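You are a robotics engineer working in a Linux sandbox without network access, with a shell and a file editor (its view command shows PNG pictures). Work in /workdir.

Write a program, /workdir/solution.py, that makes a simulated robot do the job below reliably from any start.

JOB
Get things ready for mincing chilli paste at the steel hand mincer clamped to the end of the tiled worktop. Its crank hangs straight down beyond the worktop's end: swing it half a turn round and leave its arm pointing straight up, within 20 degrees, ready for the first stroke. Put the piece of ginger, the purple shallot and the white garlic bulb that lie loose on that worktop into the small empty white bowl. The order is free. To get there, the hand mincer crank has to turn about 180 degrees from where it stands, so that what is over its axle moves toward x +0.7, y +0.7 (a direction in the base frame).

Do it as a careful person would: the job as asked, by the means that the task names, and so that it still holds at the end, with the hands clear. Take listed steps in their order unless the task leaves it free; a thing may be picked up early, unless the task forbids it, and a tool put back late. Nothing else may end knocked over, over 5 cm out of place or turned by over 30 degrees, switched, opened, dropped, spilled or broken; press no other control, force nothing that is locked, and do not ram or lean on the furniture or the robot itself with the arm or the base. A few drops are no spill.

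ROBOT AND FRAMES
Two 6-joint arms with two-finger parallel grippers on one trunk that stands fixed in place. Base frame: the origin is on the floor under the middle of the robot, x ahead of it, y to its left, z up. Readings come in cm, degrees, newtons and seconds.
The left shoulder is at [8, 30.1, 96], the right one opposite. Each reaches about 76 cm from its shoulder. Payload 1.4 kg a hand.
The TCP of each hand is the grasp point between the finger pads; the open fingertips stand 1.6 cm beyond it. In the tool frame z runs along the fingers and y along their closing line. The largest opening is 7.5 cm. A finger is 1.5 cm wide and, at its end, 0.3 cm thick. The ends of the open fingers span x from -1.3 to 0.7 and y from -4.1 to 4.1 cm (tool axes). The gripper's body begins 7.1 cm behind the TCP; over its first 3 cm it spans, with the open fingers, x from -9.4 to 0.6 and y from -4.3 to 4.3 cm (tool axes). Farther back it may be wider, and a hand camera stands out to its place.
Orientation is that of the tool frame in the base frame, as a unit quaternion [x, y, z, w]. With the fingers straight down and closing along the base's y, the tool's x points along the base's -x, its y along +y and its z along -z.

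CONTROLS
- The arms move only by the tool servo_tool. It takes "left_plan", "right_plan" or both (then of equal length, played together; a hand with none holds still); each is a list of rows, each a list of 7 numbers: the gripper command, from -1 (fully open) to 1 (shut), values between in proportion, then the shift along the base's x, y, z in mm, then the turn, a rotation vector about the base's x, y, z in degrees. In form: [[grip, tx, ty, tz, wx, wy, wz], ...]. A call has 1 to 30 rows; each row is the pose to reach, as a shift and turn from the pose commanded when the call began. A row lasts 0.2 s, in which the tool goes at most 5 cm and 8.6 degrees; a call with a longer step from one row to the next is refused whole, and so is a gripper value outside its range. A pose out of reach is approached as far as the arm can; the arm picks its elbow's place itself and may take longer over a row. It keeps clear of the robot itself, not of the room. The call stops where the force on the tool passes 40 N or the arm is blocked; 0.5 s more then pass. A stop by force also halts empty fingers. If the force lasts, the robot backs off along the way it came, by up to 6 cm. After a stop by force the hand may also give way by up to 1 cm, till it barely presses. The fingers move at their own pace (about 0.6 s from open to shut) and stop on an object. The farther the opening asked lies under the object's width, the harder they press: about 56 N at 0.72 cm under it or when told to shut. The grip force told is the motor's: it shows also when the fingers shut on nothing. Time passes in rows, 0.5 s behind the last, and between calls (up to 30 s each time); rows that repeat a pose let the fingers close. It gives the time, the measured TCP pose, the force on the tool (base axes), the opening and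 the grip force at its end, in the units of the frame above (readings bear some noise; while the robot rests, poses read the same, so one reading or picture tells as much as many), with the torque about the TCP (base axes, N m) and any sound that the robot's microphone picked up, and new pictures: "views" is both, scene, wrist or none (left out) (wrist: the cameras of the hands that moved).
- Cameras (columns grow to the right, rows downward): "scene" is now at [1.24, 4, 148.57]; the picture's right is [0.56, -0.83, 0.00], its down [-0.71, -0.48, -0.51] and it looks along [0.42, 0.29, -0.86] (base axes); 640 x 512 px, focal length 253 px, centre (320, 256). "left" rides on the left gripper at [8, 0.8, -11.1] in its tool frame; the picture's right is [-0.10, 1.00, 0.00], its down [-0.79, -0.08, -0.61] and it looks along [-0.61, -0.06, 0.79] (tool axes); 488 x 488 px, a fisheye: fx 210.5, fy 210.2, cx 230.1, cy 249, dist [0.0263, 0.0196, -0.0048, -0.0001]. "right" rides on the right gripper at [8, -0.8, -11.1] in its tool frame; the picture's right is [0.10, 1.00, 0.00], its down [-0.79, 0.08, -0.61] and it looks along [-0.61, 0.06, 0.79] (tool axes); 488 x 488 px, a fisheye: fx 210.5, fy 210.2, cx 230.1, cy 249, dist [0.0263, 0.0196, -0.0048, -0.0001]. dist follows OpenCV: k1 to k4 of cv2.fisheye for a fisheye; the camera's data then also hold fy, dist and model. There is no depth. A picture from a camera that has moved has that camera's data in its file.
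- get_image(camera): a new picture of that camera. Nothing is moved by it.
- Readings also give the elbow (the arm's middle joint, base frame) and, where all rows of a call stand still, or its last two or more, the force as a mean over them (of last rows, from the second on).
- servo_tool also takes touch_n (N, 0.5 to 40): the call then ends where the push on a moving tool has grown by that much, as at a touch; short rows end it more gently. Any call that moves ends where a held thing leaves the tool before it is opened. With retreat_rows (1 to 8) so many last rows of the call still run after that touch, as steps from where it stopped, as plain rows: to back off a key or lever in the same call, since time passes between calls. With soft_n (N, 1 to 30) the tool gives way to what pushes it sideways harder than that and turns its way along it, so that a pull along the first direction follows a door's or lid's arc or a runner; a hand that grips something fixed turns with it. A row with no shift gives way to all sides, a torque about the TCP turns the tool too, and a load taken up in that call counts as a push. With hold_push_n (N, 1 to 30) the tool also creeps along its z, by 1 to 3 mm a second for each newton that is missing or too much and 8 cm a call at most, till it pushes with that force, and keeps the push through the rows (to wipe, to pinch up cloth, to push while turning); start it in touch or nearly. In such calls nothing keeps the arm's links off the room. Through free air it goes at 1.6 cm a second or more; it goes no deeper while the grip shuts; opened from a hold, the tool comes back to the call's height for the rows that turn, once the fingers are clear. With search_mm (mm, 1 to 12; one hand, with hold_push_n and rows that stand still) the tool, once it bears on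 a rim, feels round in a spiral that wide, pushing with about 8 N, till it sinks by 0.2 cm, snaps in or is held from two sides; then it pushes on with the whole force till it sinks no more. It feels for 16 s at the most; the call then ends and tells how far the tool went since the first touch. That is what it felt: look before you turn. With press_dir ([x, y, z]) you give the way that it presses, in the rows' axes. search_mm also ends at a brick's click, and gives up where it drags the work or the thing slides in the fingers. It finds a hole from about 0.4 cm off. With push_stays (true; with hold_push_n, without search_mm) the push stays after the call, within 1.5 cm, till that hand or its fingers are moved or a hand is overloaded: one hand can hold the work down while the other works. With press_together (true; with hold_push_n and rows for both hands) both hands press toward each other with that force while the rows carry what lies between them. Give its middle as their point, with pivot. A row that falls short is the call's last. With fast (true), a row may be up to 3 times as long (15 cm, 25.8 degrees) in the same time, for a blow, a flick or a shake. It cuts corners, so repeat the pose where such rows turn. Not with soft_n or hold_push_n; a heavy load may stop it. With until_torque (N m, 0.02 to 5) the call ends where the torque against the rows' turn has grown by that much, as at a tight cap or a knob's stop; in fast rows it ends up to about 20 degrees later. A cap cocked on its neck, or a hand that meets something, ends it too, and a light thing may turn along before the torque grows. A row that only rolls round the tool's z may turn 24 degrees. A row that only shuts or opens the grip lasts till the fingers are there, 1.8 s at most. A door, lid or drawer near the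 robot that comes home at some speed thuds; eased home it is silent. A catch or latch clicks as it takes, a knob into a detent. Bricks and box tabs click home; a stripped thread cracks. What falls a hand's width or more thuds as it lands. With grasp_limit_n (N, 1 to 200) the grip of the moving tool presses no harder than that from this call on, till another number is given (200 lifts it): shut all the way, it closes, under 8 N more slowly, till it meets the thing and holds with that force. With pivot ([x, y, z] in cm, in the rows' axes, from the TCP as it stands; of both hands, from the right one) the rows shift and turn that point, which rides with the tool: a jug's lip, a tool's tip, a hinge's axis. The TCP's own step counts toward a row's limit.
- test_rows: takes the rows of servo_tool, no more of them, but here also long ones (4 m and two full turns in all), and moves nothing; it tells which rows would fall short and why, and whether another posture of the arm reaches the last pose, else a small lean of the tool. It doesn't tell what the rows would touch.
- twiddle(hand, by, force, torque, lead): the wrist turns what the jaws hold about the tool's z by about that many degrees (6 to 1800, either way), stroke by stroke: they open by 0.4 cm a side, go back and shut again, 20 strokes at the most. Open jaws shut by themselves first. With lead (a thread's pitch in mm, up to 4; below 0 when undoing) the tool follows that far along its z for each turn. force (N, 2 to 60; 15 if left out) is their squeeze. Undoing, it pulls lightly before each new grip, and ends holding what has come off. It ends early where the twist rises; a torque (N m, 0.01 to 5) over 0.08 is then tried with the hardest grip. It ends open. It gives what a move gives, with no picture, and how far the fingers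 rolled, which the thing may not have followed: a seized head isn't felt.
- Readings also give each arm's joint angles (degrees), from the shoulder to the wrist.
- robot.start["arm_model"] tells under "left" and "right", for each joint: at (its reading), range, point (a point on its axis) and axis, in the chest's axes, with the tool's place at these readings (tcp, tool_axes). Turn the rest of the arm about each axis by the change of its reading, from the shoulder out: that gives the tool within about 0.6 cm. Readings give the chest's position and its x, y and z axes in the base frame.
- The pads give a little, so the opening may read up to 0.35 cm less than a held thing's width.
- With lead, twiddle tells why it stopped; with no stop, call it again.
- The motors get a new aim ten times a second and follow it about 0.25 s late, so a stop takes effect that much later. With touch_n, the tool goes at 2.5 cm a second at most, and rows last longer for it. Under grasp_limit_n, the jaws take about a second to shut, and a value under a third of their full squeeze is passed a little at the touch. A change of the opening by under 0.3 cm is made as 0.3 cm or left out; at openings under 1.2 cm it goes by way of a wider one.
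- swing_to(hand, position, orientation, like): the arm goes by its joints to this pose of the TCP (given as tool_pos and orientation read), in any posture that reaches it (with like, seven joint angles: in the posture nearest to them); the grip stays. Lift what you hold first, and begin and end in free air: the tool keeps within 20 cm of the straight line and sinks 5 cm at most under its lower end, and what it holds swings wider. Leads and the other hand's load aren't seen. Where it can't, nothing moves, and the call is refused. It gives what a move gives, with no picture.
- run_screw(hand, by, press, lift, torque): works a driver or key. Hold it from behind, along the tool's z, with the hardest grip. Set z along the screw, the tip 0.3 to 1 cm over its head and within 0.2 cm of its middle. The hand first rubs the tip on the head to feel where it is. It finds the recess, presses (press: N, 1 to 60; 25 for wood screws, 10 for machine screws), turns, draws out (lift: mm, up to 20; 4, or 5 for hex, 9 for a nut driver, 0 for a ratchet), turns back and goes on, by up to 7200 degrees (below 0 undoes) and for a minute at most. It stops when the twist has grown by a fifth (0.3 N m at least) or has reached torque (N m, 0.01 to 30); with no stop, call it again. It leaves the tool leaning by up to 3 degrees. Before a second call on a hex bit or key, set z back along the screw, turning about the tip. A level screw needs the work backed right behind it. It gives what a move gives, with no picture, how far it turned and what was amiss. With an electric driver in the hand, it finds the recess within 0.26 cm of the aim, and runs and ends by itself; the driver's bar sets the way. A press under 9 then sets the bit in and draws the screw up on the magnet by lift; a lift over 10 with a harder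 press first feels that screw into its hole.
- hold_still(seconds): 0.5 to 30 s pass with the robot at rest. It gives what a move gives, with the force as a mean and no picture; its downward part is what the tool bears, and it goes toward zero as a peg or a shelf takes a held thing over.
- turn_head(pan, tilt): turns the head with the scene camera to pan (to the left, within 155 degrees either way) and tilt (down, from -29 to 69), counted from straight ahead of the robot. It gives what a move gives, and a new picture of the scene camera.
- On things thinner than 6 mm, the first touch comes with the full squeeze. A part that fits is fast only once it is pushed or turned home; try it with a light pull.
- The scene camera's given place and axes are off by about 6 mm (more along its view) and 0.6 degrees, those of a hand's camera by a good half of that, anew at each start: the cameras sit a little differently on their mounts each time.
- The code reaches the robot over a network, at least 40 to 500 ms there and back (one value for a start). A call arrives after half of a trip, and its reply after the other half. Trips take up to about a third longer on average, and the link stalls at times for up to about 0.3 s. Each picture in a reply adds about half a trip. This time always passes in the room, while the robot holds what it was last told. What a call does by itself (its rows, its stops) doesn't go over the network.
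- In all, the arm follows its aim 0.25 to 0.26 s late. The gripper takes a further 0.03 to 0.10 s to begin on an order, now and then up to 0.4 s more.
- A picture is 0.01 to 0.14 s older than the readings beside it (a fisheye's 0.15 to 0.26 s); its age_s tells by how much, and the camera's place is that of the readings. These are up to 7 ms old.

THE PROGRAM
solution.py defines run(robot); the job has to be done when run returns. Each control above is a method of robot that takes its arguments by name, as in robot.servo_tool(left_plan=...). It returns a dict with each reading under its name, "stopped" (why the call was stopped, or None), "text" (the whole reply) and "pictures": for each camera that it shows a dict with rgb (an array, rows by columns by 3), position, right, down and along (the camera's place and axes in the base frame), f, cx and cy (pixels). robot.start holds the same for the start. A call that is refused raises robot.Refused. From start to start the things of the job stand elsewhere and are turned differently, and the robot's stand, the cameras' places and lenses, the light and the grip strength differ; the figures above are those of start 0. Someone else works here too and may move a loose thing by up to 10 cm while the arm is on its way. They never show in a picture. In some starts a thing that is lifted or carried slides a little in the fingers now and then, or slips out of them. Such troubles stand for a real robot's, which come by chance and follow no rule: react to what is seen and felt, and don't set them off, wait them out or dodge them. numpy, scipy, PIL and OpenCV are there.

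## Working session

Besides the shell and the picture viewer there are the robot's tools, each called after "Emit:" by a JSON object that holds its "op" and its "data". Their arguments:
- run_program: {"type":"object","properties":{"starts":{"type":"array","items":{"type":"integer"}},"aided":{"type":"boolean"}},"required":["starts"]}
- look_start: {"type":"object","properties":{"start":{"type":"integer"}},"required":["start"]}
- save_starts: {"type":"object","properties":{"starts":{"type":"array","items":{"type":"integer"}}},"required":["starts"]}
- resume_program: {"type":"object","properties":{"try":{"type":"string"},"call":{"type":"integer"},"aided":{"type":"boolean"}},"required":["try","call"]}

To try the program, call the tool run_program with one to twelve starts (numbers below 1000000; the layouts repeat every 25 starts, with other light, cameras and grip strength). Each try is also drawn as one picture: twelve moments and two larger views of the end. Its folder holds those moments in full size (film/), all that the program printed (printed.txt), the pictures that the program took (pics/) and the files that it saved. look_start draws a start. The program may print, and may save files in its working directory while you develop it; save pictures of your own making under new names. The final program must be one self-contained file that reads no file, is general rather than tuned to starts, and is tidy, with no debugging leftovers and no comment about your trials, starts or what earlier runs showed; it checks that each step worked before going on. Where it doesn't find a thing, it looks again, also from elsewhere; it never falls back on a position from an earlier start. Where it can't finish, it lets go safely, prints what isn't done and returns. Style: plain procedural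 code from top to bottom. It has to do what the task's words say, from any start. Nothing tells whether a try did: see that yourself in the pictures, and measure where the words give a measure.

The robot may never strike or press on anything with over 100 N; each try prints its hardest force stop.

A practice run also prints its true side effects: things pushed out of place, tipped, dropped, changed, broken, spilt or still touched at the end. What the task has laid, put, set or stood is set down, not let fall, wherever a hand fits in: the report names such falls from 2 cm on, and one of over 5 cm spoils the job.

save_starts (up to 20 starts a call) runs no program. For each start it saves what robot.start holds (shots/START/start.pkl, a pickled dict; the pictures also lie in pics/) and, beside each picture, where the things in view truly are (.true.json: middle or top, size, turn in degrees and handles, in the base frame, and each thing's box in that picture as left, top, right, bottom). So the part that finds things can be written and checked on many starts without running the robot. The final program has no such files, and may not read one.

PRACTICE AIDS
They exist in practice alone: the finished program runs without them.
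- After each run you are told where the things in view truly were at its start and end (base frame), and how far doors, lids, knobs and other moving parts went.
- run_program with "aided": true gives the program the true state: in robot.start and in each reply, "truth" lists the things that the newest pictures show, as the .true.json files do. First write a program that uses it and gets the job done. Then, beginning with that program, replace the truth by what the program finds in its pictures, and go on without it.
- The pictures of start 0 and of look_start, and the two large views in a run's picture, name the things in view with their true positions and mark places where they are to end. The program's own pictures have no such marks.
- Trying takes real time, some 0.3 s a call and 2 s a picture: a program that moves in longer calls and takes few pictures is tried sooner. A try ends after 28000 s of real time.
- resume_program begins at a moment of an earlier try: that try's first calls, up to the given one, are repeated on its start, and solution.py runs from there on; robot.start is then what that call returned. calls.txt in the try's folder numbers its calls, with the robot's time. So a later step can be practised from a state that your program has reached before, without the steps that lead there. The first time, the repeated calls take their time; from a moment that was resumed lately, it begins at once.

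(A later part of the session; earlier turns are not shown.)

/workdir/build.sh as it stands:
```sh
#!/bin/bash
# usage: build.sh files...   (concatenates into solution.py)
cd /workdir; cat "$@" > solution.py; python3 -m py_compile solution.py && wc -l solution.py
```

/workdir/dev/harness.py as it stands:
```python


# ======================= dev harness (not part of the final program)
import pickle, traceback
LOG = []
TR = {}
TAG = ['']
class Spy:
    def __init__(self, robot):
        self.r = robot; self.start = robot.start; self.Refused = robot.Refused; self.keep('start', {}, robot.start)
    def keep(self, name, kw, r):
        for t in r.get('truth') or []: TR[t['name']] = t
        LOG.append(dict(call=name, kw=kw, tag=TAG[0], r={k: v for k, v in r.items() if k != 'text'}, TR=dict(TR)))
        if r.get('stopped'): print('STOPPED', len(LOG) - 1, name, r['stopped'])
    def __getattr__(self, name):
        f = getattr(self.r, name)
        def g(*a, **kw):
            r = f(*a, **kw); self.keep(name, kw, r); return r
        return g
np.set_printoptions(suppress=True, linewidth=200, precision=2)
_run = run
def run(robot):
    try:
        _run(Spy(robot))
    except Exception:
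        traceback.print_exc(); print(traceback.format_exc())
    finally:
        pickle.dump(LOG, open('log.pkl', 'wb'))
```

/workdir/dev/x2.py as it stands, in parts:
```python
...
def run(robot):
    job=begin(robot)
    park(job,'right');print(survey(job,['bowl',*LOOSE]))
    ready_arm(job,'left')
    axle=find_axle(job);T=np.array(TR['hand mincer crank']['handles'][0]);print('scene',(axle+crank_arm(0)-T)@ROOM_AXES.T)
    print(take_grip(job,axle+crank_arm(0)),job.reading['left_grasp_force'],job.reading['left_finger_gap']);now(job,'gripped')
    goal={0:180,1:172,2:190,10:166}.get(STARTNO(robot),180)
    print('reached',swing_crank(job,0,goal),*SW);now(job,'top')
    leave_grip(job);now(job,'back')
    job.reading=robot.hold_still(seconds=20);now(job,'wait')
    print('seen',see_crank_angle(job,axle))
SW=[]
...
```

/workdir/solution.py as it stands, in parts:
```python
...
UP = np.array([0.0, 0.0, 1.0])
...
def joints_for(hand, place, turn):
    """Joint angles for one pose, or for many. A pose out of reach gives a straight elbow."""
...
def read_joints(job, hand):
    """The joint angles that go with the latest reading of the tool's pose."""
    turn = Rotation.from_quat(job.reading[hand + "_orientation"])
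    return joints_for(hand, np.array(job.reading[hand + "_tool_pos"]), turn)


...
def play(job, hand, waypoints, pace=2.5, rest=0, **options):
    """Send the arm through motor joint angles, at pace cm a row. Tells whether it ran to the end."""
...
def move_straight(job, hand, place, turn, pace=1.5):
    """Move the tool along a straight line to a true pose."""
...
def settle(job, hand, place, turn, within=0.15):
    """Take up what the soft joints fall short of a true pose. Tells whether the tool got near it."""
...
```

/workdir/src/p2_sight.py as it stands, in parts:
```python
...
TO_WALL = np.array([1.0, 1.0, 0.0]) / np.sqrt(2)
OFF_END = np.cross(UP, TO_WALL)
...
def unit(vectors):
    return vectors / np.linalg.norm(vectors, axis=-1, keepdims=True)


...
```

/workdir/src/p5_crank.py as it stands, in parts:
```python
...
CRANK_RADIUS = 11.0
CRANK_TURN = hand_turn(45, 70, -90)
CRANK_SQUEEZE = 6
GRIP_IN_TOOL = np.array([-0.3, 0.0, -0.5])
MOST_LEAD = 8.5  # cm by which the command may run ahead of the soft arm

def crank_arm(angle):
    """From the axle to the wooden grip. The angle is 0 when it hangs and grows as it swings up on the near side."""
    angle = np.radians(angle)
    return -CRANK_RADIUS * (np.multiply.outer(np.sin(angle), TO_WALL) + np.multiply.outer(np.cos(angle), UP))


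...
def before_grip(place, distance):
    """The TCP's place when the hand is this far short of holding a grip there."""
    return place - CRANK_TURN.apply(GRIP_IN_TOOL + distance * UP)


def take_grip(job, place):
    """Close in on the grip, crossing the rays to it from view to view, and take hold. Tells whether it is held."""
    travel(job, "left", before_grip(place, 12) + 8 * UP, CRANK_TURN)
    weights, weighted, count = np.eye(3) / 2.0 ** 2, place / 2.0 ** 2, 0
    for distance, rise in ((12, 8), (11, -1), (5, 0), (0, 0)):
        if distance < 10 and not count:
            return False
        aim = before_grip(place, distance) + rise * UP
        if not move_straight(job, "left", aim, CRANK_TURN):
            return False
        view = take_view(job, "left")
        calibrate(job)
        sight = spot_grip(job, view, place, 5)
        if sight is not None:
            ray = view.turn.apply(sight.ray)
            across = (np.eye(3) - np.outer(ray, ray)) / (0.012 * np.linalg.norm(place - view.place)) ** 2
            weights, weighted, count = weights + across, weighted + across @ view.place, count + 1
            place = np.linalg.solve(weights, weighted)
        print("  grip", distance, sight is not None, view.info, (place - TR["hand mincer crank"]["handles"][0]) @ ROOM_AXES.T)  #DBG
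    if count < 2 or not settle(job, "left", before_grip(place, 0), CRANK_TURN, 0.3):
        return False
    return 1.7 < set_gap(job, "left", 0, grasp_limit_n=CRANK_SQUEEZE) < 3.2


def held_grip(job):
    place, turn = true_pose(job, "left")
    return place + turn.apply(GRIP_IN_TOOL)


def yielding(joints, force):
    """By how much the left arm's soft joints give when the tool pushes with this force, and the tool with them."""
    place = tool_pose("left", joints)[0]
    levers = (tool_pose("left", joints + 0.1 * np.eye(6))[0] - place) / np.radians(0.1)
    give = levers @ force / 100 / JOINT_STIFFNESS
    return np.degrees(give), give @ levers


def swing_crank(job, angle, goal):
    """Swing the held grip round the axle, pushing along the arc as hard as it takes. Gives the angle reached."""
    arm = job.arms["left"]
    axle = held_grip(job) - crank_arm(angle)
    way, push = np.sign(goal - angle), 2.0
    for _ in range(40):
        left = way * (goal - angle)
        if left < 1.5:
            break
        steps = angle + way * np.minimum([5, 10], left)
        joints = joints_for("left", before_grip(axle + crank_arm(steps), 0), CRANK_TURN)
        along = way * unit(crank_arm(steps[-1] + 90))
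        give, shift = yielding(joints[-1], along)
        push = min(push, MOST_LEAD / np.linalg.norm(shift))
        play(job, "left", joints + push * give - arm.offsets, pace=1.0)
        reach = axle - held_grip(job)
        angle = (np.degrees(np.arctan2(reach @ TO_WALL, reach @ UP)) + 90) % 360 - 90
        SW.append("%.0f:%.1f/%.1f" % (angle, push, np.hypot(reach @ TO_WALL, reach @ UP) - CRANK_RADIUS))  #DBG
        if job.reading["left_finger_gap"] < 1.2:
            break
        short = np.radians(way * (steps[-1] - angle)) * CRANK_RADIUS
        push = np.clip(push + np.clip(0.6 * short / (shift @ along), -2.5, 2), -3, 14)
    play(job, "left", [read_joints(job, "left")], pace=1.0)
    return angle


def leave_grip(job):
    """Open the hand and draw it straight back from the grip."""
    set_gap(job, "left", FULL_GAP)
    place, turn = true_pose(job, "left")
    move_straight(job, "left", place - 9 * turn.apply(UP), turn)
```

Emit:
{"op": "run_program", "data": {"starts": [1,2,10], "aided": true}}

```text
start 1: the program ran to its end; ended at 118 s after 60 calls; force stops 0; side effects: none; picture: runs/014_start1/film.png
truly, at the start (base frame, cm): hand mincer crank middle [61.9, 49.8, 79.6], turned to 0.0 degrees (shut 0.0, open 360.0); ginger middle [49.4, 15.3, 75.2], turned 72.0 degrees; sauce bowl middle [60.9, 0.6, 76.7], turned 31.0 degrees; shallot middle [52.4, 7.7, 75.4], turned -179.0 degrees; garlic middle [45.2, 3.8, 75.8], turned 37.0 degrees; chilli middle [56.8, 24.9, 74.5], turned 165.0 degrees; chilli middle [57.1, 30.3, 74.4], turned 6.0 degrees; chilli middle [62.0, 34.5, 74.5], turned -109.0 degrees
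truly, at the end (base frame, cm): hand mincer crank middle [61.9, 49.7, 97.3], turned to 179.5 degrees (shut 0.0, open 360.0); ginger middle [49.4, 15.3, 75.2], turned 72.0 degrees; sauce bowl middle [60.9, 0.6, 76.7], turned 31.0 degrees; shallot middle [52.4, 7.7, 75.4], turned -179.0 degrees; garlic middle [45.2, 3.8, 75.8], turned 37.0 degrees
truly, parts that move: hand mincer crank turns from 0 (shut) to 360 (open) degrees: 0 at the start, 0 to 179.5 on the way, 179.5 at the end
[]
scene [ 1.56 -0.74  0.  ]
  grip 12 True (np.float64(1.0), np.float64(0.09)) [ 1.48 -0.52  0.01]
  grip 11 True (np.float64(0.98), np.float64(0.0)) [ 0.55 -0.73  0.75]
  grip 5 True (np.float64(0.76), np.float64(0.0)) [ 0.45 -0.77  0.86]
  grip 0 True (np.float64(0.62), np.float64(0.0)) [ 0.24 -0.85  1.02]
True 6.5 2.41
gripped true angle 0.1 t 57.6
reached 172.80138528342798 10:2.0/0.0 20:2.2/0.1 29:2.1/0.2 38:2.8/0.3 46:3.7/0.5 54:4.3/0.6 60:5.0/0.7 66:5.8/0.8 71:6.7/0.9 74:7.5/0.9 79:8.4/0.8 92:8.9/0.3 118:8.3/0.0 135:6.5/0.3 148:5.6/0.4 159:5.3/0.4 170:4.9/0.3 173:4.6/0.3
top true angle 179.5 t 83.8
back true angle 179.5 t 88.3
wait true angle 179.5 t 109.4
seen 180

start 2: the program ran to its end; ended at 130 s after 64 calls; force stops 0; side effects: none; picture: runs/014_start2/film.png
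truly, at the start (base frame, cm): hand mincer crank middle [58.4, 53.3, 79.6], turned to 0.0 degrees (shut 0.0, open 360.0); ginger middle [47.0, 16.1, 75.2], turned -159.0 degrees; sauce bowl middle [59.9, -4.5, 76.7], turned 65.0 degrees; shallot middle [40.3, 9.9, 75.4], turned 96.0 degrees; garlic middle [46.2, 1.1, 75.8], turned -27.0 degrees; chilli middle [53.2, 28.5, 74.5], turned 165.0 degrees; chilli middle [53.6, 33.8, 74.4], turned 6.0 degrees; chilli middle [58.5, 38.0, 74.5], turned -109.0 degrees; chilli middle [63.1, 27.2, 75.2], turned -150.0 degrees
truly, at the end (base frame, cm): hand mincer crank middle [59.3, 54.2, 79.7], turned to 351.5 degrees (shut 0.0, open 360.0); ginger middle [47.0, 16.1, 75.2], turned -159.0 degrees; sauce bowl middle [59.9, -4.5, 76.7], turned 65.0 degrees; shallot middle [40.3, 9.9, 75.4], turned 96.0 degrees; garlic middle [46.2, 1.1, 75.8], turned -27.0 degrees
truly, parts that move: hand mincer crank turns from 0 (shut) to 360 (open) degrees: 0 at the start, 0 to 351.5 on the way, 351.5 at the end
[]
scene [-0.32 -0.46  0.  ]
  grip 12 True (np.float64(0.87), np.float64(0.11)) [-0.36  0.46  0.54]
  grip 11 True (np.float64(0.7), np.float64(0.0)) [-0.11  0.94  0.23]
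  grip 5 True (np.float64(0.7), np.float64(0.0)) [-0.69  0.88  0.36]
  grip 0 True (np.float64(0.51), np.float64(0.0)) [-1.58  0.54  0.62]
True 5.9 2.4
gripped true angle 0.0 t 62.2
STOPPED 46 servo_tool stopped in row 3 (left hand): the arm was blocked (hand on something outside); the commanded pose is now the measured one
STOPPED 47 servo_tool stopped in row 11 (left hand): the arm was blocked (hand on something outside); the commanded pose is now the measured one
reached 189.76939321397487 9:2.0/0.1 18:2.7/0.0 28:3.4/0.1 37:4.0/0.1 47:4.4/0.2 56:4.7/0.3 64:5.1/0.4 70:5.6/0.5 76:6.2/0.6 81:6.8/0.6 83:7.6/0.9 91:8.7/0.5 122:8.6/0.1 141:6.1/0.5 155:4.9/0.7 167:4.2/0.7 178:3.5/0.6 188:3.1/0.5 190:2.8/0.5
top true angle 195.2 t 95.5
back true angle 351.5 t 100.0
wait true angle 351.5 t 121.2
seen -5

start 10: the program ran to its end; ended at 118 s after 57 calls; force stops 0; side effects: none; picture: runs/014_start10/film.png
truly, at the start (base frame, cm): hand mincer crank middle [65.5, 53.3, 79.6], turned to 0.0 degrees (shut 0.0, open 360.0); ginger middle [58.2, 13.5, 75.2], turned 138.0 degrees; sauce bowl middle [67.0, -1.2, 76.7], turned 110.0 degrees; shallot middle [49.3, 12.4, 75.4], turned 89.0 degrees; garlic middle [43.2, 6.7, 75.8], turned -143.0 degrees; chilli middle [60.3, 28.5, 74.5], turned 165.0 degrees; chilli middle [60.7, 33.8, 74.4], turned 6.0 degrees; chilli middle [65.6, 38.0, 74.5], turned -109.0 degrees
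truly, at the end (base frame, cm): hand mincer crank middle [65.5, 53.3, 79.6], turned to 0.0 degrees (shut 0.0, open 360.0); ginger middle [58.2, 13.5, 75.2], turned 138.0 degrees; shallot middle [49.3, 12.4, 75.4], turned 89.0 degrees; garlic middle [43.2, 6.7, 75.8], turned -143.0 degrees
truly, parts that move: hand mincer crank turns from 0 (shut) to 360 (open) degrees: 0 at the start, -15.7 to 74 on the way, 0 at the end
[]
scene [-0.03 -0.24  0.  ]
  grip 12 True (np.float64(0.92), np.float64(0.1)) [-0.07  0.28  0.26]
  grip 11 True (np.float64(0.78), np.float64(0.0)) [-0.3   0.42  0.39]
  grip 5 True (np.float64(0.69), np.float64(0.0)) [-0.46  0.41  0.45]
  grip 0 True (np.float64(0.56), np.float64(0.0)) [-1.22  0.11  0.76]
True 6.2 2.4
gripped true angle 0.1 t 63.6
STOPPED 46 servo_tool stopped in row 2 (left hand): the arm was blocked (hand on something outside); the commanded pose is now the measured one
STOPPED 47 servo_tool stopped in row 1 (left hand): the held thing left the tool; the commanded pose is now the measured one
reached 81.7401182007051 9:2.0/0.1 18:2.7/0.0 27:3.6/0.1 36:4.7/0.1 45:5.3/0.2 54:5.6/0.4 62:6.0/0.5 68:6.5/0.6 74:7.1/0.6 78:7.8/0.7 79:8.4/1.1 82:8.4/0.7
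top true angle 0.0 t 82.5
back true angle 0.0 t 87.2
wait true angle 0.0 t 108.5
seen 2
```

```bash
cd /workdir/src; python3 - <<'E'
s=open('p5_crank.py').read()
a=s.index("def swing_crank");b=s.index("def leave_grip")
s=s[:a]+'''def swing_crank(job, angle, goal):
    """Swing the held grip round the axle, pushing along the arc as hard as it takes. Gives the angle reached.

    The grip rolls along the fingers as it turns, so the middle of the hand's circle is tracked on the way.
    """
    arm = job.arms["left"]
    axle, doubt = held_grip(job) - crank_arm(angle), 0.1 ** 2 * np.eye(3)
    fingers = CRANK_TURN.apply(UP)
    way, push = np.sign(goal - angle), 2.0
    for _ in range(40):
        left = way * (goal - angle)
        if left < 1.5:
            break
        steps = angle + way * np.minimum([4, 8], left)
        joints = joints_for("left", before_grip(axle + crank_arm(steps), 0), CRANK_TURN)
        along = way * unit(crank_arm(steps[-1] + 90))
        give, shift = yielding(joints[-1], along)
        push = min(push, MOST_LEAD / np.linalg.norm(shift))
        play(job, "left", joints + push * give - arm.offsets, pace=1.0)
        if job.reading["left_finger_gap"] < 1.2:
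            break
        spoke = held_grip(job) - axle
        spoke -= (spoke @ OFF_END) * OFF_END
        outward = unit(spoke)
        doubt += 0.12 ** 2 * np.outer(fingers, fingers) + 0.02 ** 2 * np.eye(3)
        gain = doubt @ outward / (outward @ doubt @ outward + 0.05 ** 2)
        doubt -= np.outer(gain, outward @ doubt)
        step = gain * (np.linalg.norm(spoke) - CRANK_RADIUS)
        axle, spoke = axle + step, spoke - step
        angle = (np.degrees(np.arctan2(-spoke @ TO_WALL, -spoke @ UP)) + 90) % 360 - 90
        if TRACE: job.robot.get_image(camera="left")  #DBG
        SW.append("%.0f(%.0f):%.1f/%.1f" % (angle, TR["hand mincer crank"]["now"], push, (axle - TR["hand mincer crank"]["handles"][0]) @ TO_WALL + crank_arm(TR["hand mincer crank"]["now"]) @ TO_WALL))  #DBG
        short = np.radians(way * (steps[-1] - angle)) * CRANK_RADIUS
        push = np.clip(push + np.clip(0.6 * short / (shift @ along), -2.5, 2), -3, 14)
    play(job, "left", [read_joints(job, "left")], pace=1.0)
    return angle


'''+s[b:]
s=s.replace("GRIP_IN_TOOL = np.array([-0.3, 0.0, -0.5])","GRIP_IN_TOOL = np.array([-0.8, 0.0, -2.6])").replace("MOST_LEAD = 8.5","MOST_LEAD = 8.0")
s=s.replace("((12, 8), (11, -1), (5, 0), (0, 0))","((13, 8), (13, -1), (7, 0))").replace("before_grip(place, 12) + 8 * UP","before_grip(place, 13) + 8 * UP")
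s=s.replace('''    if count < 2 or not settle(job, "left", before_grip(place, 0), CRANK_TURN, 0.3):
''','''    aim = before_grip(place, 0)
    if count < 2 or not move_straight(job, "left", aim, CRANK_TURN) or not settle(job, "left", aim, CRANK_TURN, 0.3):
''').replace("place - 9 * turn.apply(UP)","place - 11 * turn.apply(UP)")
open('p5_crank.py','w').write(s)
s=open('../dev/x2.py').read()
s=s.replace("{0:180,1:172,2:190,10:166}","{0:180,1:180,2:180,10:172}").replace("SW=[]","SW=[];TRACE=1")
open('../dev/x2.py','w').write(s)
E
cd ..; ./build.sh src/p1_arm.py src/p2_sight.py src/p3_look.py src/p5_crank.py dev/x2.py dev/harness.py
```

```text
932 solution.py
```

Emit:
{"op": "run_program", "data": {"starts": [2,10], "aided": true}}

```text
start 2: the program ran to its end; ended at 132 s after 86 calls; force stops 0; side effects: none; picture: runs/015_start2/film.png
truly, at the start (base frame, cm): hand mincer crank middle [58.4, 53.3, 79.6], turned to 0.0 degrees (shut 0.0, open 360.0); ginger middle [47.0, 16.1, 75.2], turned -159.0 degrees; sauce bowl middle [59.9, -4.5, 76.7], turned 65.0 degrees; shallot middle [40.3, 9.9, 75.4], turned 96.0 degrees; garlic middle [46.2, 1.1, 75.8], turned -27.0 degrees; chilli middle [53.2, 28.5, 74.5], turned 165.0 degrees; chilli middle [53.6, 33.8, 74.4], turned 6.0 degrees; chilli middle [58.5, 38.0, 74.5], turned -109.0 degrees; chilli middle [63.1, 27.2, 75.2], turned -150.0 degrees
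truly, at the end (base frame, cm): hand mincer crank middle [57.9, 52.8, 97.3], turned to 175.6 degrees (shut 0.0, open 360.0); ginger middle [47.0, 16.1, 75.2], turned -159.0 degrees; shallot middle [40.3, 9.9, 75.4], turned 96.0 degrees; garlic middle [46.2, 1.1, 75.8], turned -27.0 degrees
truly, parts that move: hand mincer crank turns from 0 (shut) to 360 (open) degrees: 0 at the start, 0 to 175.6 on the way, 175.6 at the end
[]
scene [-0.29 -0.41  0.  ]
  grip 13 False (np.float64(0.75), np.float64(0.14)) [-0.29 -0.41  0.  ]
  grip 13 True (np.float64(0.78), np.float64(0.0)) [-0.95  1.09  0.41]
  grip 7 True (np.float64(0.65), np.float64(0.0)) [-0.94  1.03  0.34]
True 5.7 2.08
gripped true angle 0.0 t 57.4
reached 179.17153417479994 8(8):2.0/-1.0 15(15):2.1/-1.0 23(22):2.8/-1.0 31(30):3.3/-0.9 38(36):3.5/-0.9 44(43):4.2/-1.0 52(50):4.9/-1.1 59(57):5.2/-1.2 66(64):5.4/-1.3 73(71):5.5/-1.4 79(77):5.7/-1.5 88(86):6.0/-1.4 100(98):5.9/-1.4 112(109):5.4/-1.6 123(120):5.0/-1.6 132(129):4.7/-1.7 140(137):4.5/-1.7 148(145):4.5/-1.8 156(154):4.5/-1.9 163(160):4.5/-1.9 170(167):4.7/-1.9 178(174):5.2/-1.9 179(176):5.4/-2.0
top true angle 175.6 t 97.4
back true angle 175.6 t 102.1
wait true angle 175.6 t 123.3
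seen 171

start 10: the program ran to its end; ended at 137 s after 84 calls; force stops 0; side effects: none; picture: runs/015_start10/film.png
truly, at the start (base frame, cm): hand mincer crank middle [65.5, 53.3, 79.6], turned to 0.0 degrees (shut 0.0, open 360.0); ginger middle [58.2, 13.5, 75.2], turned 138.0 degrees; sauce bowl middle [67.0, -1.2, 76.7], turned 110.0 degrees; shallot middle [49.3, 12.4, 75.4], turned 89.0 degrees; garlic middle [43.2, 6.7, 75.8], turned -143.0 degrees; chilli middle [60.3, 28.5, 74.5], turned 165.0 degrees; chilli middle [60.7, 33.8, 74.4], turned 6.0 degrees; chilli middle [65.6, 38.0, 74.5], turned -109.0 degrees
truly, at the end (base frame, cm): hand mincer crank middle [64.6, 52.5, 79.7], turned to 8.0 degrees (shut 0.0, open 360.0); ginger middle [58.2, 13.5, 75.2], turned 138.0 degrees; shallot middle [49.3, 12.4, 75.4], turned 89.0 degrees; garlic middle [43.2, 6.7, 75.8], turned -143.0 degrees
truly, parts that move: hand mincer crank turns from 0 (shut) to 360 (open) degrees: 0 at the start, -16.1 to 170.2 on the way, 8 at the end
[]
scene [ 0.18 -0.33  0.  ]
  grip 13 False (np.float64(0.84), np.float64(0.16)) [ 0.18 -0.33  0.  ]
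  grip 13 True (np.float64(0.83), np.float64(0.0)) [-0.14  0.6   0.42]
  grip 7 True (np.float64(0.69), np.float64(0.0)) [-0.08  0.63  0.42]
True 6.3 2.06
gripped true angle -0.0 t 58.9
reached 171.5136175628511 8(8):2.0/-0.0 15(16):2.2/-0.1 23(23):2.4/-0.2 30(30):3.3/-0.1 37(36):3.9/-0.2 44(43):4.6/-0.4 51(50):5.1/-0.5 58(57):5.3/-0.5 65(64):5.6/-0.7 72(71):5.8/-0.8 80(79):5.9/-0.8 89(88):6.0/-0.8 100(99):5.8/-0.8 111(110):5.5/-0.9 121(121):5.2/-0.8 130(130):4.9/-0.8 139(138):4.8/-0.8 147(146):4.7/-0.9 154(154):4.8/-1.0 162(161):4.9/-1.0 168(167):5.1/-0.9 172(170):5.6/-0.9
top true angle 170.2 t 101.0
back true angle -6.1 t 105.9
wait true angle 8.0 t 127.2
seen 10
```

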